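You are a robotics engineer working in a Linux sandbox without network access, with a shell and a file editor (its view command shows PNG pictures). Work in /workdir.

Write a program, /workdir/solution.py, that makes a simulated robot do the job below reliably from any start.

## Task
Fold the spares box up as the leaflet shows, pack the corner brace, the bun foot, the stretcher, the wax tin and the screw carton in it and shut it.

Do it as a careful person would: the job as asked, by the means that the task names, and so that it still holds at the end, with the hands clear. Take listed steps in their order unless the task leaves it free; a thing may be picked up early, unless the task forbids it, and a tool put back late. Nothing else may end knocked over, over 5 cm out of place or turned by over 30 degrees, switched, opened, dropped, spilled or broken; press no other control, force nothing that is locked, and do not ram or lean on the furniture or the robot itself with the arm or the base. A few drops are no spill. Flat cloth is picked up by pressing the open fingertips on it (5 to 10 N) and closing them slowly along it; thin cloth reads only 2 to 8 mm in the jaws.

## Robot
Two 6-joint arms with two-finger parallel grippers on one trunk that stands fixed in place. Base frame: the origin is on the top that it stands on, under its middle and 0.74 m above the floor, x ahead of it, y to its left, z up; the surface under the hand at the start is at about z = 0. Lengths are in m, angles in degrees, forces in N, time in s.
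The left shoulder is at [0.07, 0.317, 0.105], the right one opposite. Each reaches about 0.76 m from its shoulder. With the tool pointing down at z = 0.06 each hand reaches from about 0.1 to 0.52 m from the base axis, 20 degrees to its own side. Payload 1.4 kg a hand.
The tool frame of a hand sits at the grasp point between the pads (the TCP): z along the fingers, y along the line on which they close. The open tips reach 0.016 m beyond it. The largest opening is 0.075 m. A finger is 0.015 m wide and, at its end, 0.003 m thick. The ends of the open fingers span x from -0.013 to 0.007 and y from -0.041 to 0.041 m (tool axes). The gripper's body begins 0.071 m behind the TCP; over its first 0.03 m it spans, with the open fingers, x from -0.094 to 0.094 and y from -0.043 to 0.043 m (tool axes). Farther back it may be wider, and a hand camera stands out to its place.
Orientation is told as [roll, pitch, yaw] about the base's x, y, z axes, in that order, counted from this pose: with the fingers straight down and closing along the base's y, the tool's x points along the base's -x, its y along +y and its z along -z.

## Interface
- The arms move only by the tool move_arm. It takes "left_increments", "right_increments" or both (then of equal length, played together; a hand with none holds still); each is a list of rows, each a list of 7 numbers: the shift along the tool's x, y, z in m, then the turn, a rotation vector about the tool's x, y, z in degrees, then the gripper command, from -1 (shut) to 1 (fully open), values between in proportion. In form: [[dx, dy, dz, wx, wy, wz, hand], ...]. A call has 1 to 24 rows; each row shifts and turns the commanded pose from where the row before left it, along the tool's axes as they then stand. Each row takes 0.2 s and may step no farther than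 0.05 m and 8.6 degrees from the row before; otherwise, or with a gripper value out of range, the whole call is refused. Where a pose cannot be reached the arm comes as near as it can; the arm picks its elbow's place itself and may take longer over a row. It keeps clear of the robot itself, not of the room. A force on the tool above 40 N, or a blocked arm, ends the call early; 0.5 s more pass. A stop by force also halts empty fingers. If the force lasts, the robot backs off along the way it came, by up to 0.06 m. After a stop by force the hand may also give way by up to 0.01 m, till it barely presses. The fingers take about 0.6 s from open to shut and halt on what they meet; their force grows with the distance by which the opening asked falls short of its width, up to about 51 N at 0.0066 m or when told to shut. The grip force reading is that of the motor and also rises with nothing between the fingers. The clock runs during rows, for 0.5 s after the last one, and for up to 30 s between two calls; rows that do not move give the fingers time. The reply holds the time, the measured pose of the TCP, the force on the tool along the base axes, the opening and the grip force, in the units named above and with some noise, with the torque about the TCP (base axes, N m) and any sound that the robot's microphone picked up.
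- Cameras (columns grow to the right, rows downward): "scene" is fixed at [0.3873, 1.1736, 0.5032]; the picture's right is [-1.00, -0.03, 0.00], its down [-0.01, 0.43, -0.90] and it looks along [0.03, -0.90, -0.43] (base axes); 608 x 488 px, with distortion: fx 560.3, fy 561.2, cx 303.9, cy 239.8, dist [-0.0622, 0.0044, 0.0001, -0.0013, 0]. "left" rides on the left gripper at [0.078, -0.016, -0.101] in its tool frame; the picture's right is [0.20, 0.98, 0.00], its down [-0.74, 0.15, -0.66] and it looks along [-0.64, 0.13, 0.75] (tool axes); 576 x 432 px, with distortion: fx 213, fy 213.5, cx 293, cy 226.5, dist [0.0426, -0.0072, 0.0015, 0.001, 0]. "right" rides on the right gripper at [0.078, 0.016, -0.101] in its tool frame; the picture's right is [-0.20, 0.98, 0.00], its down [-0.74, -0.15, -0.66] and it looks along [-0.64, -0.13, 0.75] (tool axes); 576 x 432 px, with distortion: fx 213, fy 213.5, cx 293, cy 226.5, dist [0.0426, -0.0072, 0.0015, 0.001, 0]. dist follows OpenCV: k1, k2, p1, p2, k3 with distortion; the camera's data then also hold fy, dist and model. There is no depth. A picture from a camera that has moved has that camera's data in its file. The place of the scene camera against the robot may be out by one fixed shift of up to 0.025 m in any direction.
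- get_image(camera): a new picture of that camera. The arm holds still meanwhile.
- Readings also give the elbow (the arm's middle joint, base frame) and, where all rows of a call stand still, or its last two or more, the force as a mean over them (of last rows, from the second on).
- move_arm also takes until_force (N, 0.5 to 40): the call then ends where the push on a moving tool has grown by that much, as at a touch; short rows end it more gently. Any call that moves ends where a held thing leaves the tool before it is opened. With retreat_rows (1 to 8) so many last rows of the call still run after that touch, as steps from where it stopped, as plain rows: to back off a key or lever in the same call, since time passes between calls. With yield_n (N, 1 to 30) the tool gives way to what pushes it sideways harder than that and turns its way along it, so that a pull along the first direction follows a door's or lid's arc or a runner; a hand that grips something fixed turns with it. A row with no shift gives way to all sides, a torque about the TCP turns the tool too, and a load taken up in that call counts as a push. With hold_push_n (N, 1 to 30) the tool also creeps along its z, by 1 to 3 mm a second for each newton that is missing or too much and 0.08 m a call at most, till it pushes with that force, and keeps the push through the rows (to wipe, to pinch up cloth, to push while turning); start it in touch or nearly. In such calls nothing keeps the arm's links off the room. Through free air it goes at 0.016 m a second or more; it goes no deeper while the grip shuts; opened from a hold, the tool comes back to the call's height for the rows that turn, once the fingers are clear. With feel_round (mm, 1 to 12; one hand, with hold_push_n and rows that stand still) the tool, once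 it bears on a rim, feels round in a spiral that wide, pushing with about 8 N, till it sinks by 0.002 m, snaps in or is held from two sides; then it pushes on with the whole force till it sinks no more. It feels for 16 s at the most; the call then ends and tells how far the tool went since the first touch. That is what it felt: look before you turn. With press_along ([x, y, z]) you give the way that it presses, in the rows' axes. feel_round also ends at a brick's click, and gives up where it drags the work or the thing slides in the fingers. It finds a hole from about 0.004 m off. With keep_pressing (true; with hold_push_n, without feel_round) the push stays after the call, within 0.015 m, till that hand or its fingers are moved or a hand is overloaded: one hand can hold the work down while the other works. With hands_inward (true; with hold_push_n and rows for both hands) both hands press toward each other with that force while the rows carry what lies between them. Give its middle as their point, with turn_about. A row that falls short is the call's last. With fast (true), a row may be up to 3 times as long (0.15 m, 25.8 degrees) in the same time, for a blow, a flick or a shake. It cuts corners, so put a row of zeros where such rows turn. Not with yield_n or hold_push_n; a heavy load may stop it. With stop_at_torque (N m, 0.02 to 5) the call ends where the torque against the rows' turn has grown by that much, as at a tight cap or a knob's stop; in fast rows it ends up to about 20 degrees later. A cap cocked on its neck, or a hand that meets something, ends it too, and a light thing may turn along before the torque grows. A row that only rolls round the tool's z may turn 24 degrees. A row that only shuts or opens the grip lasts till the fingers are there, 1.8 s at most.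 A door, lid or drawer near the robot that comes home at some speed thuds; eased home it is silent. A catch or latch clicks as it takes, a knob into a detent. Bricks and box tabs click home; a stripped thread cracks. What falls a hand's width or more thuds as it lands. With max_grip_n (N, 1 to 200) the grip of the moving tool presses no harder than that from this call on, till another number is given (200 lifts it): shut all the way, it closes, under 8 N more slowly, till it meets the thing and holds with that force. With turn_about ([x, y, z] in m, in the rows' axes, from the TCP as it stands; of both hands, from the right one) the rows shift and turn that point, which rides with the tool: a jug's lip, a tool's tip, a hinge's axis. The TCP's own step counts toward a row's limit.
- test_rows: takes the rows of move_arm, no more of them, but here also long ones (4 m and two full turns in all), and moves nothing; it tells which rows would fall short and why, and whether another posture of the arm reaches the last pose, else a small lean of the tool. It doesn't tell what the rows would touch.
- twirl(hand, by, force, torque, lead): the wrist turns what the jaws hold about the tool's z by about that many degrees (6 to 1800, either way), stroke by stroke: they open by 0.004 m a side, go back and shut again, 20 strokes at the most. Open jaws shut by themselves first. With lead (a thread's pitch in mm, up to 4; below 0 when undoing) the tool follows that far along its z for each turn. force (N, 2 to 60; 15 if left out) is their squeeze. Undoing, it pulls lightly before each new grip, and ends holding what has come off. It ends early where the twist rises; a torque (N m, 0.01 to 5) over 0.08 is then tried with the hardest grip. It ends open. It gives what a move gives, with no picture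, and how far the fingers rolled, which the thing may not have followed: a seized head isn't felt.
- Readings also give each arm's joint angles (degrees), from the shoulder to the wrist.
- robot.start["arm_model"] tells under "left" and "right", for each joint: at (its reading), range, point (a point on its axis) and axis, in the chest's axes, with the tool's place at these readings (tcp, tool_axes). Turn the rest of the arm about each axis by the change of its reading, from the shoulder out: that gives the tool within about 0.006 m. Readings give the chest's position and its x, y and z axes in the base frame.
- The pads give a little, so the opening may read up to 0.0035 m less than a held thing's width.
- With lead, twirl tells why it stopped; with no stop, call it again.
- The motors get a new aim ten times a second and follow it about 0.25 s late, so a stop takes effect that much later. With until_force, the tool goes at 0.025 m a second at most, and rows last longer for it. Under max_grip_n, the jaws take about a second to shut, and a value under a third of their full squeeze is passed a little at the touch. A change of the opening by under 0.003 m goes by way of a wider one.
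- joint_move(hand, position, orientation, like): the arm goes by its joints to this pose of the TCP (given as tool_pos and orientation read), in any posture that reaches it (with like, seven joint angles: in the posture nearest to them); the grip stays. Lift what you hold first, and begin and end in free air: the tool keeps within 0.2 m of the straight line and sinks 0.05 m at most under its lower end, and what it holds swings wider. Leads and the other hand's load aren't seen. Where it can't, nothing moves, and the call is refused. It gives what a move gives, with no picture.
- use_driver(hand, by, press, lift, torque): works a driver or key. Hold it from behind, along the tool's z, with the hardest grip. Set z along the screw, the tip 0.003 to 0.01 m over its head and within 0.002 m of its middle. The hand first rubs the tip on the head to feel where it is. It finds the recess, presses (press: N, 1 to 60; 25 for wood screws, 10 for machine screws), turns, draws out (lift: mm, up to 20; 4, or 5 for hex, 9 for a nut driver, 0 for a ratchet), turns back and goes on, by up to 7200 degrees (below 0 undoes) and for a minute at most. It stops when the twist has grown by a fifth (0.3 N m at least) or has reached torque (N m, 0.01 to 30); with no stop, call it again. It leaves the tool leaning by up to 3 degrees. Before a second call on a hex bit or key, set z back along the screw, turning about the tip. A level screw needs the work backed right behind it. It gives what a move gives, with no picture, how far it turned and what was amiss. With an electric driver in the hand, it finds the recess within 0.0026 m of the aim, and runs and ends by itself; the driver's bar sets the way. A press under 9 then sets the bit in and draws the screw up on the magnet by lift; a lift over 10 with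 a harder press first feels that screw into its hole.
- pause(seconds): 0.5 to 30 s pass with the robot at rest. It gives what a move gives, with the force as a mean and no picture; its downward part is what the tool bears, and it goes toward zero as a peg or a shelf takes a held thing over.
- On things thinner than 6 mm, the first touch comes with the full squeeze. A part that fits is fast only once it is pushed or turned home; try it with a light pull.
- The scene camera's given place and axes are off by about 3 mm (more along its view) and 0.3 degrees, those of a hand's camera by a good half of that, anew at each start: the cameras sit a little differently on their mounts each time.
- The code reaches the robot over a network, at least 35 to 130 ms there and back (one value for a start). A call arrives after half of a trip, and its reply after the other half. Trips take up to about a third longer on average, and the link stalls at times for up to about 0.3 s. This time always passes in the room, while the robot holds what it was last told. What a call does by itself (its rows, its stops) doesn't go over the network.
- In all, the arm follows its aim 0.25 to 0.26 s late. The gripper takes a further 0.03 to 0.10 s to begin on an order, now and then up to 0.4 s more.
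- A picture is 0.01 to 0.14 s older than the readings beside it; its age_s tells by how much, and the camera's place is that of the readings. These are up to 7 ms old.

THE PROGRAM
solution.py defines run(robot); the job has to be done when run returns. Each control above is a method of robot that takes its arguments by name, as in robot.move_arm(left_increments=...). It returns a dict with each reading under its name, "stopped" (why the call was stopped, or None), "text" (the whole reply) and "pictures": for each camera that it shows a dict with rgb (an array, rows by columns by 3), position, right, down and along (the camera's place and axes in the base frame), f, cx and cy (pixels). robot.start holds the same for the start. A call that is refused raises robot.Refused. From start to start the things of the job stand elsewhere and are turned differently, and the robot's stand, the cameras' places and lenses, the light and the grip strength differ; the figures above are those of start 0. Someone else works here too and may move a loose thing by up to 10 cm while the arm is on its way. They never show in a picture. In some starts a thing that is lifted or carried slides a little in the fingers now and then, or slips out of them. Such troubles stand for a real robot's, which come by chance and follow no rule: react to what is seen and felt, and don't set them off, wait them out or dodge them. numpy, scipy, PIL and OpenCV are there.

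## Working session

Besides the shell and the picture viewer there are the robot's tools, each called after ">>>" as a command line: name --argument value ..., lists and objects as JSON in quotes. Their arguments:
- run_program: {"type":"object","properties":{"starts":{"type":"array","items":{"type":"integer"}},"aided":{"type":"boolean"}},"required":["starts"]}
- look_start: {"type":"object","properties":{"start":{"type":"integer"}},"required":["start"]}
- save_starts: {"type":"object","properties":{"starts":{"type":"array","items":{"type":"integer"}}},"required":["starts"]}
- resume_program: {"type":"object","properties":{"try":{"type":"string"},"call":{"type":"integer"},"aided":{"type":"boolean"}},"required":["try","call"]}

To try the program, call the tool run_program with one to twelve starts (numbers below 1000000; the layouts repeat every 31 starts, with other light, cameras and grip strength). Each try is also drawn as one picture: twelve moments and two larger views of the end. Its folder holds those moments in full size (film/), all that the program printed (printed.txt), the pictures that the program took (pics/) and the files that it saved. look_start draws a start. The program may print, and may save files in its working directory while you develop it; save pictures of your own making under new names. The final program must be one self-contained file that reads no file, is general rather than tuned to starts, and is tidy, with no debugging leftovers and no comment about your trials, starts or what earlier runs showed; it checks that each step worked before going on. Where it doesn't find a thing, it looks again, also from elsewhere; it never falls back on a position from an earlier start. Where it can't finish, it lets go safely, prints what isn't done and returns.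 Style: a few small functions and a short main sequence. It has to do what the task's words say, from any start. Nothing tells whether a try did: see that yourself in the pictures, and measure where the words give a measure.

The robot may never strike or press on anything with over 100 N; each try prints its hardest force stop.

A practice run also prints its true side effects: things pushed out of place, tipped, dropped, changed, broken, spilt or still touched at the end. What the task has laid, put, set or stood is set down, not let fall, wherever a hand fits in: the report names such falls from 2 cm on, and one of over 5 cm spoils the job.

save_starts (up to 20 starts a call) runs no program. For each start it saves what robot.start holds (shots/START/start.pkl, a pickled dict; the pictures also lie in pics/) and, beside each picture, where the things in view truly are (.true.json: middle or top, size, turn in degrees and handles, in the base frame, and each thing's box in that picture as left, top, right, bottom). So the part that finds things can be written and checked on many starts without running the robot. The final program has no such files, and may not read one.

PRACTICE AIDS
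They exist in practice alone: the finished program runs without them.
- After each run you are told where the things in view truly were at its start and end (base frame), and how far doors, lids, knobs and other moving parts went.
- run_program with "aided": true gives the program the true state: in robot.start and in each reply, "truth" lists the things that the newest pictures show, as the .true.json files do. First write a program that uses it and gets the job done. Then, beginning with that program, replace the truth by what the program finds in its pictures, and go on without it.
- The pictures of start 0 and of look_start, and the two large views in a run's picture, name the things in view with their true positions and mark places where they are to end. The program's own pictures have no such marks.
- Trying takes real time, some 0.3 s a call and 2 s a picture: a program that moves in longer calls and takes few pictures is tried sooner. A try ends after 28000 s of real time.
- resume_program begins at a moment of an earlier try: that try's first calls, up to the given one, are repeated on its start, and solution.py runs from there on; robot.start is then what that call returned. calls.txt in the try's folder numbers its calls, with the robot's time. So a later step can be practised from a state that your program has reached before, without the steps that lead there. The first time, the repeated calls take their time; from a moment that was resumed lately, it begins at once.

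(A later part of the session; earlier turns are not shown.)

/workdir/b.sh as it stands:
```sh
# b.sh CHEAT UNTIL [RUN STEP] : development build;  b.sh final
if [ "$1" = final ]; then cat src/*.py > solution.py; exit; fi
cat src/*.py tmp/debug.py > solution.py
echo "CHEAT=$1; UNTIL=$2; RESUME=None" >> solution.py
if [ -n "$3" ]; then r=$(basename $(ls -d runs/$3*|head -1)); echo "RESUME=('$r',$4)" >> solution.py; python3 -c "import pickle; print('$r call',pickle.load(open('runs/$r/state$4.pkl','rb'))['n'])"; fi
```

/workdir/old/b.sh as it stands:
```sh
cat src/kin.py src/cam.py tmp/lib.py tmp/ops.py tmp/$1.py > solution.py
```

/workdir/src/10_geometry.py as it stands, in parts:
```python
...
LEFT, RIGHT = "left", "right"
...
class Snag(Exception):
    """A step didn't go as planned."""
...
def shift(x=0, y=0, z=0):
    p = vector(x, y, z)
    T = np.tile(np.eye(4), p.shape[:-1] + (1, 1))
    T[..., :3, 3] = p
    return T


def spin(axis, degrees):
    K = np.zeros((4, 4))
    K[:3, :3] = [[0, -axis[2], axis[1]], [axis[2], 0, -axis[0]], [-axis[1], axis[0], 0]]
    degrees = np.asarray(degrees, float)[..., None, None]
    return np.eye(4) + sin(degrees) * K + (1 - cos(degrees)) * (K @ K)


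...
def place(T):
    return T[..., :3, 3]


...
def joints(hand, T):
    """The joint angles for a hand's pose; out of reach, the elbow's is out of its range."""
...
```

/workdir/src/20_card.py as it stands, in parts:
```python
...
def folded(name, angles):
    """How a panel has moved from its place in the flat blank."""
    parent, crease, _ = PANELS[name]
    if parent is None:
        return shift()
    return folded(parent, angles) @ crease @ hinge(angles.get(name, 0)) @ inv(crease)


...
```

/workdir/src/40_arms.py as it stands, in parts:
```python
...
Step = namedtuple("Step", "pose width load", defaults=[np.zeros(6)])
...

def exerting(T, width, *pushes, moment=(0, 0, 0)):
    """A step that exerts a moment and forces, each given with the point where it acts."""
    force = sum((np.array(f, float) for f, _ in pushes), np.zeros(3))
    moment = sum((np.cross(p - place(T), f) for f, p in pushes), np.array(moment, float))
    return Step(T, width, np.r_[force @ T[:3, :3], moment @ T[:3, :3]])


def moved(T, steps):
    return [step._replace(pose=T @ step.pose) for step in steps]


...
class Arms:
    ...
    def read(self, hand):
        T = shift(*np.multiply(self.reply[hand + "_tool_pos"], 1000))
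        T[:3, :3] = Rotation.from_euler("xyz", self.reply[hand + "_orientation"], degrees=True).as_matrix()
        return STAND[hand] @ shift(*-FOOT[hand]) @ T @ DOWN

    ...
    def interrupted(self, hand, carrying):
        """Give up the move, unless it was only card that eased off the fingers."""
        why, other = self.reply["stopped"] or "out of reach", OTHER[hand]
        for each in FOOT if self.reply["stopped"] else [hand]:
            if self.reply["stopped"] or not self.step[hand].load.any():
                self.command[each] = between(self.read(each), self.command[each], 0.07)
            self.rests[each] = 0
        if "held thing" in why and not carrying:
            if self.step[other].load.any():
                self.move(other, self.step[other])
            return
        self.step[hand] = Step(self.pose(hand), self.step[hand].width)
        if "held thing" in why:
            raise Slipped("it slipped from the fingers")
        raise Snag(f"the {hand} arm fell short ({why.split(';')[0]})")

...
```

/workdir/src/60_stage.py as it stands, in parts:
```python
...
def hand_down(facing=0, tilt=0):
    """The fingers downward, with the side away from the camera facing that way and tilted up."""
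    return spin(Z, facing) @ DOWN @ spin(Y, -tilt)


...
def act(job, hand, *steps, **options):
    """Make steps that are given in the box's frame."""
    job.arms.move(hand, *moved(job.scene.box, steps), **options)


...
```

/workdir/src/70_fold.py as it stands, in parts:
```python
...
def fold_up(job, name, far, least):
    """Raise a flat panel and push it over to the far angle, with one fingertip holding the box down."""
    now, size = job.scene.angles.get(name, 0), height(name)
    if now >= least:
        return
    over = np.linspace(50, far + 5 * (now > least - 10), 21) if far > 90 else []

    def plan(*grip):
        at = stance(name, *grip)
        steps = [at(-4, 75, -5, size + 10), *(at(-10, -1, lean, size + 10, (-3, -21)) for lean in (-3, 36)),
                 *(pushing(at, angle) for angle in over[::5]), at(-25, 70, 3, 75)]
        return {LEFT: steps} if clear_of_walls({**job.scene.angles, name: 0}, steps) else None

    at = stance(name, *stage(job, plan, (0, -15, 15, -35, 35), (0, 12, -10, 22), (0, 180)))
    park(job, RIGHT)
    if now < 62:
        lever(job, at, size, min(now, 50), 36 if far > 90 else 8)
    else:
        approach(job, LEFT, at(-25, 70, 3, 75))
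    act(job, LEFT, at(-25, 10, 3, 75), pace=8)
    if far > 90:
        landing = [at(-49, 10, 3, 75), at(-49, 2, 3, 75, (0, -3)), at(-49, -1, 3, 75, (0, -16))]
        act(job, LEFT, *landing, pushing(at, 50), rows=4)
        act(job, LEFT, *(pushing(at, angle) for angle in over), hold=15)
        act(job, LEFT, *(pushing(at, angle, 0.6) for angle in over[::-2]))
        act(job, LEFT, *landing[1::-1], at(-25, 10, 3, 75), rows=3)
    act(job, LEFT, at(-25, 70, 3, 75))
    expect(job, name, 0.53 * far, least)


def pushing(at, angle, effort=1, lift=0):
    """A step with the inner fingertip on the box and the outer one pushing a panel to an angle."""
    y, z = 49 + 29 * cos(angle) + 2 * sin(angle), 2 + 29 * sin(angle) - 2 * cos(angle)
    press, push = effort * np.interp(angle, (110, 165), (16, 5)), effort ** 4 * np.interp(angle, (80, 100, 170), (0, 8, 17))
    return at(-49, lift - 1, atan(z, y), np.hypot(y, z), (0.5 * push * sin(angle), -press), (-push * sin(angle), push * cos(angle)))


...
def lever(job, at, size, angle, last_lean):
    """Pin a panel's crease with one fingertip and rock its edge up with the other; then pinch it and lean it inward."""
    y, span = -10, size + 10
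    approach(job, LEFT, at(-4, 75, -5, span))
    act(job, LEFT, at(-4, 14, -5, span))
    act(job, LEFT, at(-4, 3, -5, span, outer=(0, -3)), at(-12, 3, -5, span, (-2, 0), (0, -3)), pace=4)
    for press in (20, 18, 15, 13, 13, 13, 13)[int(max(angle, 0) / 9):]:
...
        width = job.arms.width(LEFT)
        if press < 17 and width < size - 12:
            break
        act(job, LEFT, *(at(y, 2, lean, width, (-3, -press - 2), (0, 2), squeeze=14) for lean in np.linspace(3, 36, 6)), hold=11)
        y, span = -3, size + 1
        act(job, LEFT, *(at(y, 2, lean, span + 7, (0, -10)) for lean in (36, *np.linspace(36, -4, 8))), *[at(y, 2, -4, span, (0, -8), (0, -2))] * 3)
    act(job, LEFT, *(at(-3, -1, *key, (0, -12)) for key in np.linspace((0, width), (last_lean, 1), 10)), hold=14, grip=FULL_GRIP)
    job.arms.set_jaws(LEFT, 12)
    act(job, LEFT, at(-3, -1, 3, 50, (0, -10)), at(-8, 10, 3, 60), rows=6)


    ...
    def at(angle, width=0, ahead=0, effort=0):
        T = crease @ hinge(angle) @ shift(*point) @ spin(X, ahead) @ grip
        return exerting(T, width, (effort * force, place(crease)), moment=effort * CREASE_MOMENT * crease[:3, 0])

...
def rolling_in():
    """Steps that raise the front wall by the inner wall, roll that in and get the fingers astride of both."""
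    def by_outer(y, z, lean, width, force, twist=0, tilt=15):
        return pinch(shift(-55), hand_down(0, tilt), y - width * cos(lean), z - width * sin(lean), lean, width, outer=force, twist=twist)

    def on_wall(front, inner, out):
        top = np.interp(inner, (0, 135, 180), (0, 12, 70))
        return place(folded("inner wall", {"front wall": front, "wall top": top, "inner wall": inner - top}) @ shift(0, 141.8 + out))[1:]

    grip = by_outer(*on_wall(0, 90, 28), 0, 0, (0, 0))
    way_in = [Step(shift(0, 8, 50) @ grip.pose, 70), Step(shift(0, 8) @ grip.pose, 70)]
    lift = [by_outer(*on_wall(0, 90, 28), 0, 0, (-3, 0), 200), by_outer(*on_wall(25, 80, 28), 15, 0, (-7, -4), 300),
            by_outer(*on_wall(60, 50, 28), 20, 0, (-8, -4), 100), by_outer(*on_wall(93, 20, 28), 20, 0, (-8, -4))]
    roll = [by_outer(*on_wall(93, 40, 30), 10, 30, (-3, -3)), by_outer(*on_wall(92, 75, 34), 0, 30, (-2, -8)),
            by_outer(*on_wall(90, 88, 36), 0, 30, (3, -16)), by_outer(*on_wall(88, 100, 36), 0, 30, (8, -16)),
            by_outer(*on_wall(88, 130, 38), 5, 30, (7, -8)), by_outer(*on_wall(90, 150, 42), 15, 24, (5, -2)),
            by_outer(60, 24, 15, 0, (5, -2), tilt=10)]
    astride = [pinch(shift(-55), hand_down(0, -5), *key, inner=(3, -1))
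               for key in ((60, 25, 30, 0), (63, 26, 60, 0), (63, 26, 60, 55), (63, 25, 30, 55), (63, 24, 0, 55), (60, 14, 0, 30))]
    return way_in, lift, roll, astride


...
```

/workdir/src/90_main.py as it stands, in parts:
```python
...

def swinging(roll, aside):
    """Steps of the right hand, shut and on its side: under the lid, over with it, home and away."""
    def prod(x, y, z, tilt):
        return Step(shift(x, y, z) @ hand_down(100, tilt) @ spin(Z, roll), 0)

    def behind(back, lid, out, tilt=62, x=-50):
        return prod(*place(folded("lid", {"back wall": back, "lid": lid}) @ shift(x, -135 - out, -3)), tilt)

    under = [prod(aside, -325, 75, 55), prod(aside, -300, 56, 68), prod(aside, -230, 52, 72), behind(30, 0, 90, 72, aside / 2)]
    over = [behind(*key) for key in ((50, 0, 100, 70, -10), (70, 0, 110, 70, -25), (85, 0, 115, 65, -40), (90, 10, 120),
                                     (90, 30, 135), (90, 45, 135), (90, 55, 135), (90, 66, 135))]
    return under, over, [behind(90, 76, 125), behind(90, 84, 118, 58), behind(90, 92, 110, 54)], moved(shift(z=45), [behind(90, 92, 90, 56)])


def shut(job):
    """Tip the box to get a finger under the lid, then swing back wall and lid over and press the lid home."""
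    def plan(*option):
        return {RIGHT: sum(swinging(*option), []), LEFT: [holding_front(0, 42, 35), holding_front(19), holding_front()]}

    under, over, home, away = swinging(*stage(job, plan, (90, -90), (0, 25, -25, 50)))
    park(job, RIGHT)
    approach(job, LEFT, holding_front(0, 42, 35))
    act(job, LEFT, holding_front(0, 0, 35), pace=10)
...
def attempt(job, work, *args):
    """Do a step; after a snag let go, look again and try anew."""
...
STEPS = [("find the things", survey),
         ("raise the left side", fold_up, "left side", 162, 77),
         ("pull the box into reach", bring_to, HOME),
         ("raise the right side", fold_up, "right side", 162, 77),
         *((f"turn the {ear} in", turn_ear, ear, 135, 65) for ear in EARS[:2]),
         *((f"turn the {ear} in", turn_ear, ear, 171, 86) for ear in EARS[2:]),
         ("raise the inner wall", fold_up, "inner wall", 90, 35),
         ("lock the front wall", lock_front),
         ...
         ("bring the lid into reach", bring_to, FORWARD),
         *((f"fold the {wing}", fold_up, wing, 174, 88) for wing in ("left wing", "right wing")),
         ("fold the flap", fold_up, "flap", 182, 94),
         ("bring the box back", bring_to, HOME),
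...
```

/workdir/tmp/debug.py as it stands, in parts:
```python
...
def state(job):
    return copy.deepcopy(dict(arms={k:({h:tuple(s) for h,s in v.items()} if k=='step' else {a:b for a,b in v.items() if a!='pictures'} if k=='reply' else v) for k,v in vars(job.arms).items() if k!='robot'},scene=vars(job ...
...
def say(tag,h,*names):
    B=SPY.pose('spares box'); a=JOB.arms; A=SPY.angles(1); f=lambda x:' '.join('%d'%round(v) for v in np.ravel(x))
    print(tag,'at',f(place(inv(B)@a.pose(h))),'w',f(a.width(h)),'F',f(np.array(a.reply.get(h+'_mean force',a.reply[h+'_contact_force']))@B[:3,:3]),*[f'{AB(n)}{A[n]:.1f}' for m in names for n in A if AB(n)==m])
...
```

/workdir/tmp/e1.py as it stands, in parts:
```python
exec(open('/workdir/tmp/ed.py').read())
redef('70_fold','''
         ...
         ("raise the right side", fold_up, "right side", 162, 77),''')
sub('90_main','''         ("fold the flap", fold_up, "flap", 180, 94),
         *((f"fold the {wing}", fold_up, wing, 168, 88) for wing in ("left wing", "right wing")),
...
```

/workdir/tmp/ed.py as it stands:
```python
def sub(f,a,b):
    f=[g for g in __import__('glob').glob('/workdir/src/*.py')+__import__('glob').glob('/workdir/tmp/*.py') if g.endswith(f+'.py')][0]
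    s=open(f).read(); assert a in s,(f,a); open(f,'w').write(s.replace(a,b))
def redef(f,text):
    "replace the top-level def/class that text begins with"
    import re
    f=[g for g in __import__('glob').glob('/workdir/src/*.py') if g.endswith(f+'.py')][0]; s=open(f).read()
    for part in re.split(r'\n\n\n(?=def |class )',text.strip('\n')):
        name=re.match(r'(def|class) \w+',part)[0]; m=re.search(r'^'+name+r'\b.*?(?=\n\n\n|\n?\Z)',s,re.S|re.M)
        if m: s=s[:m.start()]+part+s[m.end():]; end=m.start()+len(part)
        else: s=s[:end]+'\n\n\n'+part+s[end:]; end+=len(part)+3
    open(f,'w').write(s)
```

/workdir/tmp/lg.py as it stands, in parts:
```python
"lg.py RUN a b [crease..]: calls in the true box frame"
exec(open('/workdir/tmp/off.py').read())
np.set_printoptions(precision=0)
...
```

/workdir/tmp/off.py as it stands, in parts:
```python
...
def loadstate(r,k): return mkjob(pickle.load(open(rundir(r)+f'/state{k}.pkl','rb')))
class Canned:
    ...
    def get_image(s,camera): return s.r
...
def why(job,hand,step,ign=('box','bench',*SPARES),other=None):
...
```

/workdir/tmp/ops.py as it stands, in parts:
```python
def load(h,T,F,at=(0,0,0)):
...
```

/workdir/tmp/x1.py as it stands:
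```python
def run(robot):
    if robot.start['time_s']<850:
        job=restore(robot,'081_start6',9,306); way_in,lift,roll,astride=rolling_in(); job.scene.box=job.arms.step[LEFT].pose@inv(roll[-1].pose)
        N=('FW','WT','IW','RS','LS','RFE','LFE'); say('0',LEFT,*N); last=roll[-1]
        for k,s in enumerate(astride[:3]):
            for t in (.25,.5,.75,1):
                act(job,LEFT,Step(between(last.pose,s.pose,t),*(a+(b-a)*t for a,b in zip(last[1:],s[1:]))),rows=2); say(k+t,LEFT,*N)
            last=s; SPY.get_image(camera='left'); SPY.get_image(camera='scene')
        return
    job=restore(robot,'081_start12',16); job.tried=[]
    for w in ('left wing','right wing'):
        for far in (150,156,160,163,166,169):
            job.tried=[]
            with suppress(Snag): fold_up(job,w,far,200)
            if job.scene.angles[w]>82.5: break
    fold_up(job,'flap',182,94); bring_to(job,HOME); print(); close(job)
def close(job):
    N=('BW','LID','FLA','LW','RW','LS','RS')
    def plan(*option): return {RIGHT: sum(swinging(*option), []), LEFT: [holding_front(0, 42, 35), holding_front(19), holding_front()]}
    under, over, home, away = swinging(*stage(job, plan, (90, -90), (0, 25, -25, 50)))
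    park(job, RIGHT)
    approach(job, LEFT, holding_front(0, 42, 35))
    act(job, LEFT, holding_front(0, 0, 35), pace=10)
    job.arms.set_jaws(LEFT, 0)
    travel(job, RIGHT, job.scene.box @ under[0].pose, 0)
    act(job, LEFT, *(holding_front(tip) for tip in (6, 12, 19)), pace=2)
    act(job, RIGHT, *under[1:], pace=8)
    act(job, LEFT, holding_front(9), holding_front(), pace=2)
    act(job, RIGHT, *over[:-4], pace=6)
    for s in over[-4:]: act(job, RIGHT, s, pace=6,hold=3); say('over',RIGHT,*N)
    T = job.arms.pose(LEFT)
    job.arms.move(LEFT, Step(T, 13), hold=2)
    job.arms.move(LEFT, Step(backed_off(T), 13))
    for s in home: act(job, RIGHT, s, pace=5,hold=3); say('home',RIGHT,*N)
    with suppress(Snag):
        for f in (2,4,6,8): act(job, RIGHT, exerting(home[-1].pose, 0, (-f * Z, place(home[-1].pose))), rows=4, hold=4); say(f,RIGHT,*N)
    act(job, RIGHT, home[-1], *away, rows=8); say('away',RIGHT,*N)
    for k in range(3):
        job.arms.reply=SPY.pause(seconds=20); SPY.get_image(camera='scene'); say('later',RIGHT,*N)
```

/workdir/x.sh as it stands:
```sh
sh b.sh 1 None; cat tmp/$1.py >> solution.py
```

>>> resume_program --try "081_start6" --call 306 --aided true

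```text
start 6: the program ran to its end; ended at 704 s after 18 calls; force stops 1, the hardest at 40 N; side effects: spares inner is still touched; spares lid is still touched; picture: runs/082_start6/film.png
truly, at the start (base frame, m): spares box middle [0.28, 0.348, 0.002], turned 151.0 degrees; corner brace middle [0.375, 0.608, 0.016], turned -49.0 degrees; spares box inside top [0.279, 0.346, 0.003], turned 151.0 degrees; bun foot middle [0.585, 0.419, 0.014], turned -146.0 degrees; stretcher middle [0.566, 0.662, 0.011], turned -163.0 degrees; wax tin middle [0.316, -0.171, 0.011], turned -132.0 degrees; screw carton middle [0.223, -0.184, 0.013], turned -130.0 degrees; spares box right front ear middle [0.221, 0.505, 0.002], turned to -0.0 degrees (shut 90.0, open 0.0); spares box right side middle [0.168, 0.409, 0.002], turned to 0.0 degrees (shut 90.0, open 0.0); spares box front wall middle [0.332, 0.444, 0.002], turned to -0.0 degrees (shut 90.0, open 0.0); spares box wall top middle [0.346, 0.469, 0.002], turned to -0.0 degrees (shut 90.0, open 0.0); tape measure middle [0.198, -0.071, 0.019], turned -49.0 degrees; spares box inner wall middle [0.36, 0.494, 0.002], turned to -0.0 degrees (shut 90.0, open 0.0); spares box right back ear middle [0.116, 0.313, 0.002], turned to 0.0 degrees (shut 90.0, open 0.0); spares box back wall middle [0.227, 0.252, 0.002], turned to -0.0 degrees (shut 90.0, open 0.0); leaflet middle [0.522, 0.025, 0.133], turned -131.0 degrees
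truly, at the end (base frame, m): spares box middle [0.355, 0.266, 0.002], turned 132.0 degrees; corner brace middle [0.375, 0.608, 0.016], turned -49.0 degrees; bun foot middle [0.585, 0.419, 0.014], turned -146.0 degrees; stretcher middle [0.566, 0.662, 0.011], turned -163.0 degrees; wax tin middle [0.316, -0.171, 0.011], turned -132.0 degrees; spares box right front ear middle [0.368, 0.381, 0.032], turned to 80.8 degrees (shut 90.0, open 0.0); spares box lid middle [0.195, 0.124, 0.001], turned to 0.4 degrees (shut 90.0, open 0.0); spares box inner wall middle [0.426, 0.329, 0.064], turned to 77.2 degrees (shut 90.0, open 0.0); spares box lid flap middle [0.12, 0.058, 0.002], turned to 0.6 degrees (shut 90.0, open 0.0); spares box front wall middle [0.429, 0.332, 0.023], turned to 55.1 degrees (shut 90.0, open 0.0); spares box wall top middle [0.441, 0.342, 0.047], turned to 13.7 degrees (shut 90.0, open 0.0); spares box right side middle [0.285, 0.346, 0.027], turned to 80.2 degrees (shut 90.0, open 0.0); spares box left lid wing middle [0.27, 0.035, 0.002], turned to 1.1 degrees (shut 90.0, open 0.0); spares box left front ear middle [0.467, 0.266, 0.029], turned to 84.8 degrees (shut 90.0, open 0.0); spares box right back ear middle [0.243, 0.271, 0.032], turned to 90.6 degrees (shut 90.0, open 0.0); spares box back wall middle [0.273, 0.194, 0.002], turned to -0.6 degrees (shut 90.0, open 0.0)
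truly, parts that move: spares box right front ear turns from 90 (shut) to 0 (open) degrees: -0 at the start, -10.5 to 136.5 on the way, 80.8 at the end; spares box right side turns from 90 (shut) to 0 (open) degrees: 0 at the start, 0 to 139.7 on the way, 80.2 at the end; spares box front wall turns from 90 (shut) to 0 (open) degrees: -0 at the start, -0.4 to 90.6 on the way, 55.1 at the end; spares box wall top turns from 90 (shut) to 0 (open) degrees: -0 at the start, -1.9 to 28.2 on the way, 13.7 at the end; spares box inner wall turns from 90 (shut) to 0 (open) degrees: -0 at the start, -0 to 125.1 on the way, 77.2 at the end; spares box right back ear turns from 90 (shut) to 0 (open) degrees: 0 at the start, -10.5 to 166.1 on the way, 90.6 at the end; spares box back wall turns from 90 (shut) to 0 (open) degrees: -0 at the start, -2.4 to 1 on the way, -0.6 at the end; spares box left front ear turns from 90 (shut) to 0 (open) degrees: -0 at the start, -28 to 137.5 on the way, 84.8 at the end
0 at -57 61 34 w 0 F -2 -7 8 FW89.4 WT26.9 IW114.9 RS84.9 RFE89.5
0.25 at -57 62 32 w 0 F -1 -6 6 FW89.5 WT27.7 IW116.3 RS85.3 RFE89.5 LFE89.5
0.5 at -57 62 30 w 0 F 0 -5 6 FW89.5 WT28.1 IW117.9 RS85.6 RFE89.5 LFE89.5
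0.75 at -57 63 30 w 0 F -1 -5 6 FW89.6 WT28.2 IW118.6 RS85.8 RFE89.5 LFE89.5
1 at -57 63 30 w 0 F -1 -4 4 FW89.7 WT28.1 IW119.9 RS86.0 RFE89.5 LFE89.6
1.25 at -57 64 29 w 0 F 1 -4 3 FW89.9 WT28.1 IW122.1 RS86.2 RFE89.6
1.5 at -57 65 29 w 0 F -1 -5 3 FW90.0 WT28.0 IW123.2 RS86.4 RFE89.6
1.75 at -57 65 28 w 0 F 0 -4 4 FW90.1 WT28.0 IW124.0 RS86.5 RFE89.6
2 at -57 66 28 w 0 F 0 -5 3 FW90.2 WT28.0 IW124.7 RS86.6 RFE89.7
2.25 at -57 64 26 w 14 F 1 -6 0 FW90.0 WT25.4 IW125.1 RS86.7 RFE89.6
2.5 at -58 63 26 w 27 F 1 -6 0 FW89.9 WT23.3 IW125.0 RS86.7 RFE89.6
2.75 at -57 71 42 w 42 F 0 0 1 FW70.8 WT15.8 IW89.1 RS81.4 RFE85.5
3 at -58 77 49 w 55 F 0 0 -1 FW55.1 WT13.7 IW77.2 RS80.2 RFE80.8
```

>>> resume_program --try "081_start12" --call 403 --aided true

```text
start 12: the program crashed; ended at 1113 s after 57 calls; force stops 1, the hardest at 40 N; side effects: spares lid is still touched; picture: runs/083_start12/film.png
truly, at the start (base frame, m): spares box middle [0.29, 0.249, 0.002], turned 135.0 degrees; corner brace middle [0.36, 0.546, 0.016], turned 82.0 degrees; spares box inside top [0.289, 0.248, 0.003], turned 135.0 degrees; bun foot middle [0.587, 0.372, 0.014], turned -113.0 degrees; stretcher middle [0.558, 0.469, 0.011], turned -125.0 degrees; wax tin middle [0.279, -0.292, 0.011], turned -35.0 degrees; screw carton middle [0.327, -0.146, 0.013], turned -122.0 degrees; spares box right front ear middle [0.277, 0.416, 0.002], turned to -0.0 degrees (shut 90.0, open 0.0); spares box right side middle [0.199, 0.338, 0.002], turned to 0.0 degrees (shut 90.0, open 0.0); tape measure middle [0.128, -0.141, 0.019], turned -49.0 degrees; spares box right back ear middle [0.123, 0.26, 0.002], turned to 0.0 degrees (shut 90.0, open 0.0); spares box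 front wall middle [0.367, 0.327, 0.002], turned to -0.0 degrees (shut 90.0, open 0.0); spares box wall top middle [0.387, 0.348, 0.002], turned to -0.0 degrees (shut 90.0, open 0.0); spares box left lid wing middle [0.221, 0.012, 0.002], turned to 0.0 degrees (shut 90.0, open 0.0); spares box inner wall middle [0.407, 0.368, 0.002], turned to -0.0 degrees (shut 90.0, open 0.0); spares box left back ear middle [0.304, 0.082, 0.002], turned to 0.0 degrees (shut 90.0, open 0.0)
truly, at the end (base frame, m): spares box middle [0.516, 0.444, 0.002], turned 132.0 degrees; corner brace middle [0.576, 0.436, 0.019], turned -48.0 degrees; spares box inside top [0.515, 0.443, 0.003], turned 132.0 degrees; bun foot middle [0.5, 0.499, 0.017], turned -16.0 degrees; stretcher middle [0.476, 0.398, 0.014], turned 132.0 degrees; wax tin middle [0.495, 0.433, 0.014], turned 54.0 degrees; screw carton middle [0.543, 0.39, 0.016], turned -138.0 degrees; spares box right lid wing middle [0.279, 0.381, 0.013], turned to 36.0 degrees (shut 90.0, open 0.0); spares box lid middle [0.358, 0.3, 0.002], turned to 0.0 degrees (shut 90.0, open 0.0); spares box right back ear middle [0.407, 0.444, 0.027], turned to 90.3 degrees (shut 90.0, open 0.0); spares box back wall middle [0.435, 0.37, 0.002], turned to -0.0 degrees (shut 90.0, open 0.0); spares box lid flap middle [0.284, 0.232, 0.002], turned to 0.4 degrees (shut 90.0, open 0.0); spares box left lid wing middle [0.422, 0.224, 0.021], turned to 84.0 degrees (shut 90.0, open 0.0); spares box right side middle [0.448, 0.519, 0.027], turned to 89.5 degrees (shut 90.0, open 0.0); spares box left back ear middle [0.506, 0.335, 0.028], turned to 89.4 degrees (shut 90.0, open 0.0); spares box left side middle [0.585, 0.369, 0.027], turned to 89.0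 degrees (shut 90.0, open 0.0)
truly, parts that move: spares box right front ear turns from 90 (shut) to 0 (open) degrees: -0 at the start, -3.9 to 135.6 on the way, 89.6 at the end; spares box right side turns from 90 (shut) to 0 (open) degrees: 0 at the start, 0 to 136.4 on the way, 89.5 at the end; spares box right back ear turns from 90 (shut) to 0 (open) degrees: 0 at the start, -3.8 to 168 on the way, 90.3 at the end; spares box front wall turns from 90 (shut) to 0 (open) degrees: -0 at the start, -0.7 to 91.4 on the way, 89.5 at the end; spares box wall top turns from 90 (shut) to 0 (open) degrees: -0 at the start, -2.1 to 88.2 on the way, 85 at the end; spares box left lid wing turns from 90 (shut) to 0 (open) degrees: 0 at the start, 0 to 144.1 on the way, 84 at the end; spares box inner wall turns from 90 (shut) to 0 (open) degrees: -0 at the start, -0 to 126.3 on the way, 94.1 at the end; spares box left back ear turns from 90 (shut) to 0 (open) degrees: 0 at the start, -13.4 to 162.1 on the way, 89.4 at the end
(35,0,180) LW=72/75.1 (35,0,180) LW=80/84.1 (15,22,0) Traceback (most recent call last):
  File "<frozen runpy>", line 203, in _run_module_as_main
  File "<frozen runpy>", line 88, in _run_code
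  File "solution.py", line 1737, in run
    if job.scene.angles[w]>82.5: break
       ~~~~~~~~~~~~~~~~^^^
KeyError: 'right wing'
```

```bash
cd /workdir; ls -ld --time-style=full-iso runs/08[2-3]* | awk '{print $7,$9}'
```

```text
09:00:25.933674232 runs/082_start6
09:12:10.733642580 runs/083_start12
```

```bash
cd /workdir; cat > tmp/stops.py <<'EOF'
import pickle,glob,sys
for r in sys.argv[1:]:
  for d in sorted(glob.glob(f'/workdir/runs/{int(r):03d}_*')):
    L,_=pickle.load(open(d+'/log.pkl','rb'))
    for n,st,step,rep,hs in L:
        if rep['stopped'] and 'held' not in rep['stopped']: print(d[14:],n,'/'.join(st[-3:]),rep['stopped'][11:60])
EOF
python3 tmp/stops.py 77 78 79 80 81 | grep -v -e shut -e seat_tabs; python3 tmp/lg.py 81.6 68 75 'left side' -q; python3 tmp/lg.py 81.9 128 132 'right side' -q
```

```text
077_start0 167 erect/lever row 2 (left hand): the force on the tool passed i
077_start0 187 erect/lever row 3 (left hand): the force on the tool passed i
078_start3 112 stand_up/erect/lever row 2 (left hand): the force on the tool passed i
078_start3 124 stand_up/erect/lever row 3 (left hand): the force on the tool passed i
078_start3 136 stand_up/erect/lever row 4 (left hand): the force on the tool passed i
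078_start3 148 stand_up/erect/lever row 4 (left hand): the force on the tool passed i
078_start3 160 stand_up/erect/lever row 4 (left hand): the force on the tool passed i
078_start3 172 stand_up/erect/lever row 3 (left hand): the force on the tool passed i
079_start5 685  row 20 (right hand): the arm was blocked (hand on
080_start3 138 fold_up row 7 (left hand): the force on the tool passed i
080_start3 197 fold_up/lever row 2 (left hand): the force on the tool passed i
080_start3 209 fold_up/lever row 3 (left hand): the force on the tool passed i
080_start8 488 fold_up/lever row 10 (right hand): the arm was blocked (hand on
080_start8 506 fold_up/lever row 11 (right hand): the arm was blocked (hand on
081_start11 123 fold_up/lever row 1 (left hand): the force on the tool passed i
081_start11 149 fold_up row 6 (left hand): the force on the tool passed i
081_start11 161 fold_up/lever row 4 (left hand): the force on the tool passed i
081_start6 90 fold_up row 9 (left hand): the force on the tool passed i
081_start9 130 fold_up/lever row 2 (left hand): the force on the tool passed i
68 fold_up/lever l cmd 128 2 11 is 129 0 13 drot 0 0 0 w 61 61 F 0 0 0 box 114 200 19 0.0 q 2 29 91 65 2 -59
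69 fold_up/lever l cmd 120 2 0 is 124 2 2 drot 1 -1 0 w 61 62 F 5 1 5 box 114 200 19 0.0 q 2 28 94 61 3 -58
70 fold_up/lever l cmd 122 2 0 is 127 3 0 drot 1 0 0 w 61 61 F -4 -1 22 box 114 200 19 0.0 q 3 28 95 59 1 -57
71 fold_up/lever l cmd 120 2 0 is 124 3 0 drot 1 0 0 w 45 53 F 2 2 21 box 116 200 19 0.0 q 3 28 95 60 2 -57
72 fold_up/lever l cmd 114 2 18 is 117 1 14 drot 0 0 0 w 39 43 F 5 -2 17 box 114 199 19 12.3 q 17 4 134 16 -25 -50
73 fold_up/lever l cmd 126 1 0 is 131 3 1 drot 1 0 0 w 52 53 F 0 0 8 box 113 199 19 10.9 q 2 29 94 60 2 -58
74 fold_up/lever l cmd 126 1 0 is 131 4 0 drot 1 0 0 w 52 53 F 0 0 20 box 113 199 19 10.5 q 2 29 94 60 2 -58
75 fold_up/lever l cmd 124 0 0 is 127 3 0 drot 1 0 0 w 36 47 F 2 1 20 box 115 199 20 9.1 q 3 29 94 60 2 -58
128 fold_up/lever l cmd -120 41 0 is -126 39 3 drot -2 0 1 w 61 62 F -4 -3 8 box 203 207 8 0.2 q 22 -13 141 31 7 -26
129 fold_up/lever l cmd -122 41 0 is -131 33 -3 drot -2 2 0 w 61 62 F 2 1 24 box 203 207 8 0.2 q 22 -12 142 32 8 -26
130 fold_up/lever l cmd -121 40 0 is -124 41 3 drot -1 0 0 w 45 58 F 1 0 6 box 202 208 8 0.2 q 22 -12 141 30 8 -26
131 let_go l cmd -129 41 3 is -130 41 3 drot 0 0 0 w 45 45 F 0 2 2 box 206 207 7 1.1 q 22 -12 141 31 8 -26
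132 let_go r cmd 241 -378 288 is 241 -378 288 drot 0 0 0 w 0 0 F 0 0 0 box 206 207 7 1.1 q 32 -20 85 75 0 0
```

```bash
cd /workdir; python3 tmp/lg.py 81.6 76 91 'left side' | cut -c1-120; python3 tmp/lg.py 81.11 137 150 'right side'| cut -c1-120; head -c 700 runs/081_start11/printed.txt
```

```text
76 fold_up/lever l cmd 118 0 16 is 119 -1 15 drot -1 0 0 w 33 47 F 4 0 18 box 114 200 20 49.1
77 fold_up/lever l cmd 124 0 0 is 130 2 1 drot 1 0 0 w 52 52 F 1 1 10 box 116 200 20 21.1
78 fold_up/lever l cmd 124 0 0 is 129 3 0 drot 1 -1 0 w 52 53 F 1 1 17 box 116 200 20 20.7
79 fold_up/lever l cmd 122 0 0 is 125 3 1 drot 0 -1 0 w 36 45 F 4 1 17 box 117 200 20 19.5
80 fold_up/lever l cmd 114 1 15 is 117 0 18 drot 0 0 0 w 31 39 F 3 0 16 box 117 200 20 64.0
81 fold_up/lever l cmd 123 1 0 is 128 2 0 drot 1 0 0 w 52 52 F 1 1 10 box 116 199 20 32.3
82 fold_up/lever l cmd 123 1 0 is 128 3 0 drot 1 0 0 w 52 52 F -1 0 14 box 116 199 20 32.3
83 fold_up/lever l cmd 120 -1 0 is 121 2 1 drot 0 0 0 w 36 38 F 4 2 15 box 118 201 20 35.4
84 fold_up/lever l cmd 99 1 -1 is 101 2 3 drot -1 -1 0 w 1 4 F 3 0 17 box 115 199 20 120.4
85 fold_up/lever l cmd 99 1 -1 is 101 3 3 drot -1 -1 0 w 1 4 F 2 -1 18 box 115 199 20 120.6
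86 lever/set_jaws l cmd 99 1 -1 is 103 2 6 drot 0 -1 0 w 12 12 F 1 0 15 box 115 199 20 113.0
87 fold_up/lever l cmd 125 0 12 is 125 -1 11 drot 0 0 0 w 60 60 F 2 2 -1 box 114 199 20 67.6
88 fold_up l cmd 115 0 12 is 117 -2 13 drot 0 0 0 w 75 75 F 0 1 -1 box 114 199 20 67.6
89 fold_up l cmd 88 1 10 is 89 -1 14 drot 0 0 0 w 73 75 F 2 0 17 box 114 199 20 72.7
90 fold_up l cmd 72 0 5 is 95 -2 24 drot 2 1 0 w 26 58 F 1 -1 1 box 107 196 21 80.5
91 let_go l cmd 107 -2 24 is 113 0 29 drot 1 0 0 w 26 26 F 0 -1 1 box 95 192 21 76.7
137 fold_up/lever l cmd -120 18 0 is -126 13 2 drot -1 1 0 w 52 53 F -1 0 13 box 193 214 6 46.5
138 fold_up/lever l cmd -120 18 0 is -127 10 -1 drot -2 2 0 w 52 53 F 1 0 20 box 193 214 6 46.5
139 fold_up/lever l cmd -117 18 0 is -118 11 0 drot 0 1 0 w 36 36 F -2 0 20 box 190 214 6 46.1
140 fold_up/lever l cmd -106 18 12 is -104 14 9 drot 1 1 0 w 22 21 F -4 1 17 box 190 214 6 101.6
141 fold_up/lever l cmd -117 18 0 is -125 13 2 drot -2 1 1 w 52 52 F -3 -3 15 box 190 214 6 55.0
142 fold_up/lever l cmd -117 18 0 is -126 11 0 drot -2 1 1 w 52 52 F -3 -1 21 box 190 214 6 55.0
143 fold_up/lever l cmd -116 17 0 is -118 12 0 drot 0 1 0 w 36 37 F -1 -1 20 box 189 214 6 54.9
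144 fold_up/lever l cmd -90 18 -1 is -97 14 4 drot 0 1 0 w 1 3 F -5 1 15 box 189 214 6 123.3
145 lever/set_jaws l cmd -91 18 -1 is -101 14 6 drot -2 1 1 w 12 12 F -2 0 16 box 189 213 6 115.0
146 fold_up/lever l cmd -118 18 12 is -120 15 9 drot 0 0 0 w 60 60 F 0 0 0 box 192 214 6 68.9
147 fold_up l cmd -108 18 12 is -108 16 12 drot 0 0 0 w 75 75 F -1 -1 -1 box 192 214 6 68.9
148 fold_up l cmd -81 18 10 is -84 13 15 drot 0 1 1 w 73 74 F -2 -2 22 box 192 214 6 79.8
149 fold_up l cmd -64 18 5 is -90 15 21 drot 6 0 -1 w 26 67 F 0 0 0 box 197 213 5 77.7
150 let_go l cmd -112 14 21 is -114 13 22 drot 0 0 0 w 26 26 F -1 1 1 box 219 213 3 74.1
|0@0 <stretcher 60 err[-0.  4.] 1 s0.51 t0> |1@62 (-15,0,180) LS=82/84.1 |2@98 CARRY[203. 217.   5.]->[201. 212.   5.] |3@107 (35,22,0) Trying again: the left arm fell short (stopped in row 1 (left hand): the force on the tool passed its limit at 40 N (the readings are from after the stop)).
(15,22,0) Trying again: the left arm fell short (stopped in row 6 (left hand): the force on the tool passed its limit at 40 N (the readings are from after the stop)).
(0,22,0) <box 157 err[-1.  3.] -2.1 s0.43> Trying again: the left arm fell short (stopped in row 4 (left hand): the force on the tool passed its limit at 40 N (the readings are from after the stop)).
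(-15,22,0) RS=82/84.0 |4@193 ((30,-245,1
```

```bash
cd /workdir; python3 - <<'EOF'
exec(open('/workdir/tmp/ed.py').read())
sub('70_fold','21) if far > 90 else []','21) if far > 126 else []'); sub('70_fold','36 if far > 90 else 8','min(far - 90, 36)'); sub('70_fold','    if far > 90:\n','    if len(over):\n')
sub('70_fold','(0, -16))]','(0, -13))]'); sub('70_fold','(110, 165), (16, 5)','(110, 165), (14, 5)')
sub('70_fold','''        act(job, LEFT, at(y, 2, -4, span, (0, -press), (0, -2)), rows=3)
        act(job, LEFT, at(y, 2, -4, span, (-3, -press), (0, -2), squeeze=16), rows=4, hold=2, grip=20)
''','''        try:
            act(job, LEFT, at(y, 2, -4, span, (0, -press), (0, -2)), rows=3)
            act(job, LEFT, at(y, 2, -4, span, (-3, -press), (0, -2), squeeze=16), rows=4, hold=2, grip=20)
        except Jolted:
            continue
''')
sub('70_fold','    y, span = -10, size + 10\n','    y, span, width = -10, size + 10, size\n')
sub('40_arms','def exerting(','''class Jolted(Snag):
    """The force on the hand has stopped it."""


def exerting(''')
sub('40_arms','''        raise Snag(f"the {hand} arm fell''','''        raise (Jolted if "force" in why else Snag)(f"the {hand} arm fell''')
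sub('70_fold','by_outer(60, 24, 15, 0, (5, -2), tilt=10)]','by_outer(56, 25, 15, 0, (5, -3), tilt=10)]')
sub('70_fold','''inner=(3, -1))
               for key in ((60, 25, 30, 0), (63, 26, 60, 0), (63, 26, 60, 55), (63, 25, 30, 55),''','''inner=(3, -2))
               for key in ((55, 27, 30, 0), (55, 28, 64, 0), (55, 28, 64, 55), (61, 25, 30, 55),''')
redef('90_main','''
def swinging(roll, aside):
    """Steps of the right hand: under the lid, over with it while one finger holds the left wing in, home and away."""
    def prod(x, y, z, tilt):
        return Step(shift(x, y, z) @ hand_down(100, tilt) @ spin(Z, roll), 0)

    def on_lid(back, lid, x):
        return folded("lid", {"back wall": back, "lid": lid}) @ shift(x, -243, -3)

    def behind(back, lid, x, tilt):
        return prod(*place(on_lid(back, lid, x)), tilt)

    def astride(lid, x, turn, width, inward=0):
        T = on_lid(90, lid, x) @ spin(Y, -turn) @ shift(width / 2) @ spin(Z, 90)
        return exerting(T, width, (-inward * X, place(T)))

    under = [prod(aside, -325, 75, 55), prod(aside, -300, 56, 68), prod(aside, -230, 52, 72), behind(27, 0, aside, 72)]
    up = [behind(50, 0, 40, 70), behind(70, 0, 50, 70), behind(85, 0, 55, 68), behind(90, 10, 55, 68)]
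    over = [astride(15, 55, 5, 0), astride(20, 55, 5, 75), astride(25, 55, 25, 75), *(astride(lid, 22, 25, 75, 4) for lid in (28, 40, 50, 58, 66))]
    home = [astride(70, 40, 25, 75), astride(72, 40, 5, 75), behind(88, 76, 30, 60), behind(86, 88, 20, 57), behind(90, 92, 10, 54)]
    return under, up + over, home, moved(shift(0, -15, 45), home[-1:])
''')
sub('90_main','"inner wall", 90, 35','"inner wall", 98, 35')
sub('90_main','''*((f"fold the {wing}", fold_up, wing, 174, 88) for wing in ("left wing", "right wing")),''','''("fold the left wing", fold_up, "left wing", 118, 52),
         ("fold the right wing", fold_up, "right wing", 174, 87),''')
sub('90_main','"flap", 182, 94','"flap", 180, 94')
s=open('/workdir/tmp/x1.py').read()
a=s.index("    for w in ('left wing'"); b=s.index("; print(); close")
s=s[:a]+"    for st in STEPS[16:20]: attempt(job,*st[1:])\n    job.tried=[]"+s[b:]
s=s.replace('over[:-4]','over[:3]').replace('over[-4:]','over[3:]').replace("say('over',RIGHT,*N)","say('over',RIGHT,*N); s is over[-4] and SPY.get_image(camera='scene')")
open('/workdir/tmp/x1.py','w').write(s)
EOF
cat > tmp/p2.py <<'EOF'
exec(open('/workdir/tmp/off.py').read())
np.set_printoptions(precision=0)
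job=loadstate(81.12,20)
for roll in (90,-90):
  print(roll)
  for s in moved(job.scene.box,sum(swinging(roll,30),[])): print(joints(RIGHT,s.pose),why(job,RIGHT,s),end='; ')
EOF
python3 tmp/p2.py
```

```text
90
[ 65. -27. 159.  -6.  -5.  95.] ; [ 64.  -7. 170. -50.  -5.  93.] j2=16; [ 60.  13. 157. -62.  -1.  91.] ; [ 60.   8. 156. -55.  -1.  91.] ; [ 56.   2. 142. -33.   3.  90.] ; [ 54.   7. 128. -25.   5.  89.] ; [ 52.  14. 115. -17.   6.  88.] ; [ 52.  20. 107. -14.   7.  88.] ; [ 60.  21. 103. -18.  -5.   4.] ; [54. 24. 96. -9.  0.  3.] ; [47. 34. 80.  2. 27. -0.] ; [51. 36. 74.  7. 24.  2.] ; [51. 53. 39. 37. 24.  2.] ; [ 51.  67. -13.  59.  25.   2.] ffj2=-112 j2=-112; [ 51.  68. -44.  66.  25.   2.] ffj2=-204 j2=-204; [ 50.  70. -75.  72.  25.   2.] ffj2=-297 j2=-297; [ 49.  71. -91.  76.  26.   0.] j2=-345; [  54.   69. -102.   80.    4.    5.] j2=-378; [55. 45. 77. -2.  4. 89.] ; [56. 48. 73.  2.  3. 89.] ; [57. 52. 67.  7.  2. 90.] ; [57. 45. 68. 13.  2. 90.] ; -90
[ 90. -18. 153.  -5. -24. -70.] mast:rail=11 env:rail=14; [ 89.  -2. 163. -46. -27. -77.] mast:rail=-2 env:rail=1; [ 79.  15. 153. -58. -19. -82.] ; [ 79.  10. 152. -52. -19. -82.] ; [ 74.   3. 140. -32. -13. -84.] ; [ 69.   8. 127. -24.  -9. -86.] ; [ 66.  14. 115. -16.  -6. -86.] ; [ 64.  20. 107. -14.  -5. -87.] ; [ 60.  21. 103. -18.  -5.   4.] ; [54. 24. 96. -9.  0.  3.] ; [47. 34. 80.  2. 27. -0.] ; [51. 36. 74.  7. 24.  2.] ; [51. 53. 39. 37. 24.  2.] ; [ 51.  67. -13.  59.  25.   2.] ffj2=-112 j2=-112; [ 51.  68. -44.  66.  25.   2.] ffj2=-204 j2=-204; [ 50.  70. -75.  72.  25.   2.] ffj2=-297 j2=-297; [ 49.  71. -91.  76.  26.   0.] j2=-345; [  54.   69. -102.   80.    4.    5.] j2=-378; [ 65.  45.  76.  -1.  -4. -86.] ; [ 65.  49.  72.   3.  -5. -86.] ; [ 66.  53.  65.   9.  -5. -85.] ; [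 67.  47.  66.  14.  -6. -85.] ; 
```

```bash
cd /workdir; python3 - <<'EOF'
exec(open('/workdir/tmp/ed.py').read())
sub('90_main','return folded("lid", {"back wall": back, "lid": lid}) @ shift(x, -243, -3)','return place(folded("lid", {"back wall": back, "lid": lid}) @ shift(x, -243, -3))')
sub('90_main','prod(*place(on_lid(back, lid, x)), tilt)','prod(*on_lid(back, lid, x), tilt)')
sub('90_main','T = on_lid(90, lid, x) @ spin(Y','T = shift(*on_lid(90, lid, x)) @ spin(X, -115) @ spin(Y')
EOF
python3 tmp/p2.py | head -2 | cut -c200-; sh x.sh x1
```

```text
.  89.] ; [ 52.  14. 115. -17.   6.  88.] ; [ 52.  20. 107. -14.   7.  88.] ; [59. 24. 90.  2. -4.  5.] ; [54. 25. 89.  1.  1.  3.] ; [47. 34. 80.  2. 27. -0.] ; [51. 35. 79.  1. 24.  2.] ; [51. 40. 73.  2. 24.  2.] ; [51. 44. 69.  2. 24.  2.] ; [51. 47. 67.  1. 24.  2.] ; [51. 49. 65.  0. 24.  2.] ; [49. 51. 64.  0. 25.  1.] ; [55. 44. 73. -2. -0.  4.] ; [55. 45. 77. -2.  4. 89.] ; [56. 48. 73.  2.  3. 89.] ; [57. 52. 67.  7.  2. 90.] ; [57. 45. 68. 13.  2. 90.] ; -90
```

>>> resume_program --try "081_start12" --call 403 --aided true

```text
start 12: the program ran to its end; ended at 1416 s after 172 calls; force stops 2, the hardest at 40 N; side effects: spares lid is still touched; spares left dust is still touched; picture: runs/084_start12/film.png
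truly, at the start (base frame, m): spares box middle [0.29, 0.249, 0.002], turned 135.0 degrees; corner brace middle [0.36, 0.546, 0.016], turned 82.0 degrees; spares box inside top [0.289, 0.248, 0.003], turned 135.0 degrees; bun foot middle [0.587, 0.372, 0.014], turned -113.0 degrees; stretcher middle [0.558, 0.469, 0.011], turned -125.0 degrees; wax tin middle [0.279, -0.292, 0.011], turned -35.0 degrees; screw carton middle [0.327, -0.146, 0.013], turned -122.0 degrees; spares box right front ear middle [0.277, 0.416, 0.002], turned to -0.0 degrees (shut 90.0, open 0.0); spares box right side middle [0.199, 0.338, 0.002], turned to 0.0 degrees (shut 90.0, open 0.0); tape measure middle [0.128, -0.141, 0.019], turned -49.0 degrees; spares box right back ear middle [0.123, 0.26, 0.002], turned to 0.0 degrees (shut 90.0, open 0.0); spares box front wall middle [0.367, 0.327, 0.002], turned to -0.0 degrees (shut 90.0, open 0.0); spares box wall top middle [0.387, 0.348, 0.002], turned to -0.0 degrees (shut 90.0, open 0.0); spares box left lid wing middle [0.221, 0.012, 0.002], turned to 0.0 degrees (shut 90.0, open 0.0); spares box inner wall middle [0.407, 0.368, 0.002], turned to -0.0 degrees (shut 90.0, open 0.0); spares box left back ear middle [0.304, 0.082, 0.002], turned to 0.0 degrees (shut 90.0, open 0.0)
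truly, at the end (base frame, m): spares box middle [0.306, 0.368, 0.002], turned 141.0 degrees; corner brace middle [0.372, 0.367, 0.019], turned -38.0 degrees; spares box inside top [0.305, 0.366, 0.003], turned 141.0 degrees; bun foot middle [0.282, 0.417, 0.017], turned -5.0 degrees; stretcher middle [0.274, 0.31, 0.014], turned 142.0 degrees; wax tin middle [0.29, 0.348, 0.014], turned 63.0 degrees; screw carton middle [0.346, 0.312, 0.016], turned -134.0 degrees; spares box wall top middle [0.357, 0.431, 0.053], turned to 80.8 degrees (shut 90.0, open 0.0); spares box left lid wing middle [0.332, 0.236, 0.126], turned to 73.9 degrees (shut 90.0, open 0.0); spares box right front ear middle [0.301, 0.476, 0.027], turned to 89.6 degrees (shut 90.0, open 0.0); spares box inner wall middle [0.355, 0.428, 0.029], turned to 98.3 degrees (shut 90.0, open 0.0); spares box front wall middle [0.359, 0.433, 0.027], turned to 89.5 degrees (shut 90.0, open 0.0); spares box left side middle [0.386, 0.303, 0.027], turned to 88.7 degrees (shut 90.0, open 0.0); spares box left back ear middle [0.313, 0.259, 0.028], turned to 90.0 degrees (shut 90.0, open 0.0); spares box right side middle [0.227, 0.432, 0.027], turned to 89.1 degrees (shut 90.0, open 0.0); spares box left front ear middle [0.414, 0.385, 0.028], turned to 89.6 degrees (shut 90.0, open 0.0)
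truly, parts that move: spares box right front ear turns from 90 (shut) to 0 (open) degrees: -0 at the start, -0 to 89.8 on the way, 89.6 at the end; spares box right side turns from 90 (shut) to 0 (open) degrees: 0 at the start, 0 to 89.7 on the way, 89.1 at the end; spares box right back ear turns from 90 (shut) to 0 (open) degrees: 0 at the start, 0 to 90.3 on the way, 90.3 at the end; spares box front wall turns from 90 (shut) to 0 (open) degrees: -0 at the start, -0 to 90.2 on the way, 89.5 at the end; spares box wall top turns from 90 (shut) to 0 (open) degrees: -0 at the start, -0 to 85 on the way, 80.8 at the end; spares box left lid wing turns from 90 (shut) to 0 (open) degrees: 0 at the start, 0 to 118.1 on the way, 73.9 at the end; spares box inner wall turns from 90 (shut) to 0 (open) degrees: -0 at the start, -0 to 98.3 on the way, 98.3 at the end; spares box left back ear turns from 90 (shut) to 0 (open) degrees: 0 at the start, 0 to 90.1 on the way, 90 at the end
(0,0,180) Trying again: the left arm fell short (stopped in row 4 (left hand): the force on the tool passed its limit at 40 N (the readings are from after the stop)).
(15,0,180) Trying again: the left arm fell short (stopped in row 2 (left hand): the force on the tool passed its limit at 40 N (the readings are from after the stop)).
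(35,0,180) LW=63/67.4 (15,22,0) RW=92/95.2 (-35,22,180) FLA=93/95.9 <box 529 err[0. 7.] -2.0 s0.56> CARRY[207. 212.   7.]->[210. 215.   8.] 
(90,25) over at 50 -78 159 w 0 F 0 -2 0 LID9.7 FLA95.8 LW67.1 RS89.3
over at 58 -69 157 w 0 F 1 -1 0 LID9.0 FLA95.8 LW67.1 RS89.3
over at 85 -58 157 w 75 F -1 -2 0 LID11.9 FLA95.8 LW67.1 RS89.3
over at 82 -38 149 w 75 F 0 -1 0 LID16.1 FLA95.8 LW67.1 RS89.3
over at 54 -31 148 w 75 F 4 -2 1 LID20.3 FLA95.8 LW99.6 RS89.3
over at 52 -13 136 w 75 F 4 -4 1 LID31.2 FLA95.8 LW103.7 RW95.1 RS89.3
over at 52 0 126 w 75 F 4 -3 1 LID41.2 FLA95.8 LW105.7 RW95.0 RS89.3
over at 51 10 116 w 75 F 4 -3 1 LID48.9 FLA95.8 LW107.5 RW95.0 RS89.3
over at 52 15 109 w 75 F 4 -5 2 LID53.8 FLA98.5 LW108.8 RW95.0 RS89.3
home at 82 13 107 w 75 F 0 -1 2 LID54.4 FLA96.2 LW86.7 RW95.0 LS88.9 RS89.3
home at 89 5 102 w 75 F 0 0 1 LID60.9 FLA96.1 LW86.9 RW95.0 LS88.9 RS89.3
home at 99 -4 103 w 0 F 3 0 1 LID57.0 FLA96.0 LW86.8 RW94.9 LS88.8 RS89.3
home at 99 5 105 w 0 F 4 -3 3 LID57.7 FLA96.0 LW86.8 RW94.9 LS88.8 RS89.3
home at 103 8 97 w 0 F 5 -5 4 FLA96.0 LW87.0 RW94.9 LS88.8 RS89.3
2 at 103 8 96 w 0 F 5 -3 6 FLA96.0 LW87.0 RW94.9 LS88.8 RS89.3
away at 110 -21 87 w 0 F 0 0 -1 LID35.9 LW73.9 LS88.7 RS89.3
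later at 109 -22 87 w 0 F 1 0 -1 LID35.8 LW73.9 LS88.7 RS89.2
later at 109 -22 87 w 0 F 1 0 0 LID35.8 LW73.9 LS88.7 RS89.2
later at 110 -22 87 w 0 F 1 0 0 LID35.7 LW73.9 LS88.7 RS89.1
```

```bash
cd /workdir; python3 - <<'EOF'
exec(open('/workdir/tmp/ed.py').read())
sub('90_main','astride(72, 40, 5, 75), behind(88, 76, 30, 60)','astride(70, 30, -12, 75), astride(72, 30, -12, 0), behind(88, 76, 25, 60)')
sub('90_main','astride(lid, 22, 25, 75, 4)','astride(lid, 25, 25, 75, 3.5)')
s=open('/workdir/tmp/x1.py').read()
s=s.replace("print(); close(job)","print(); pickle.dump((SPY.log,job.arms.error),open('log.pkl','wb')); pickle.dump(state(job),open('state20.pkl','wb')); close(job)").replace("for s in over[3:]: act(job, RIGHT, s, pace=6,hold=3);","for s in over[3:]: act(job, RIGHT, s, pace=6);s is over[-3] and ")
open('/workdir/tmp/x1.py','w').write(s)
EOF
sh x.sh x1
```

```text
(no output)
```

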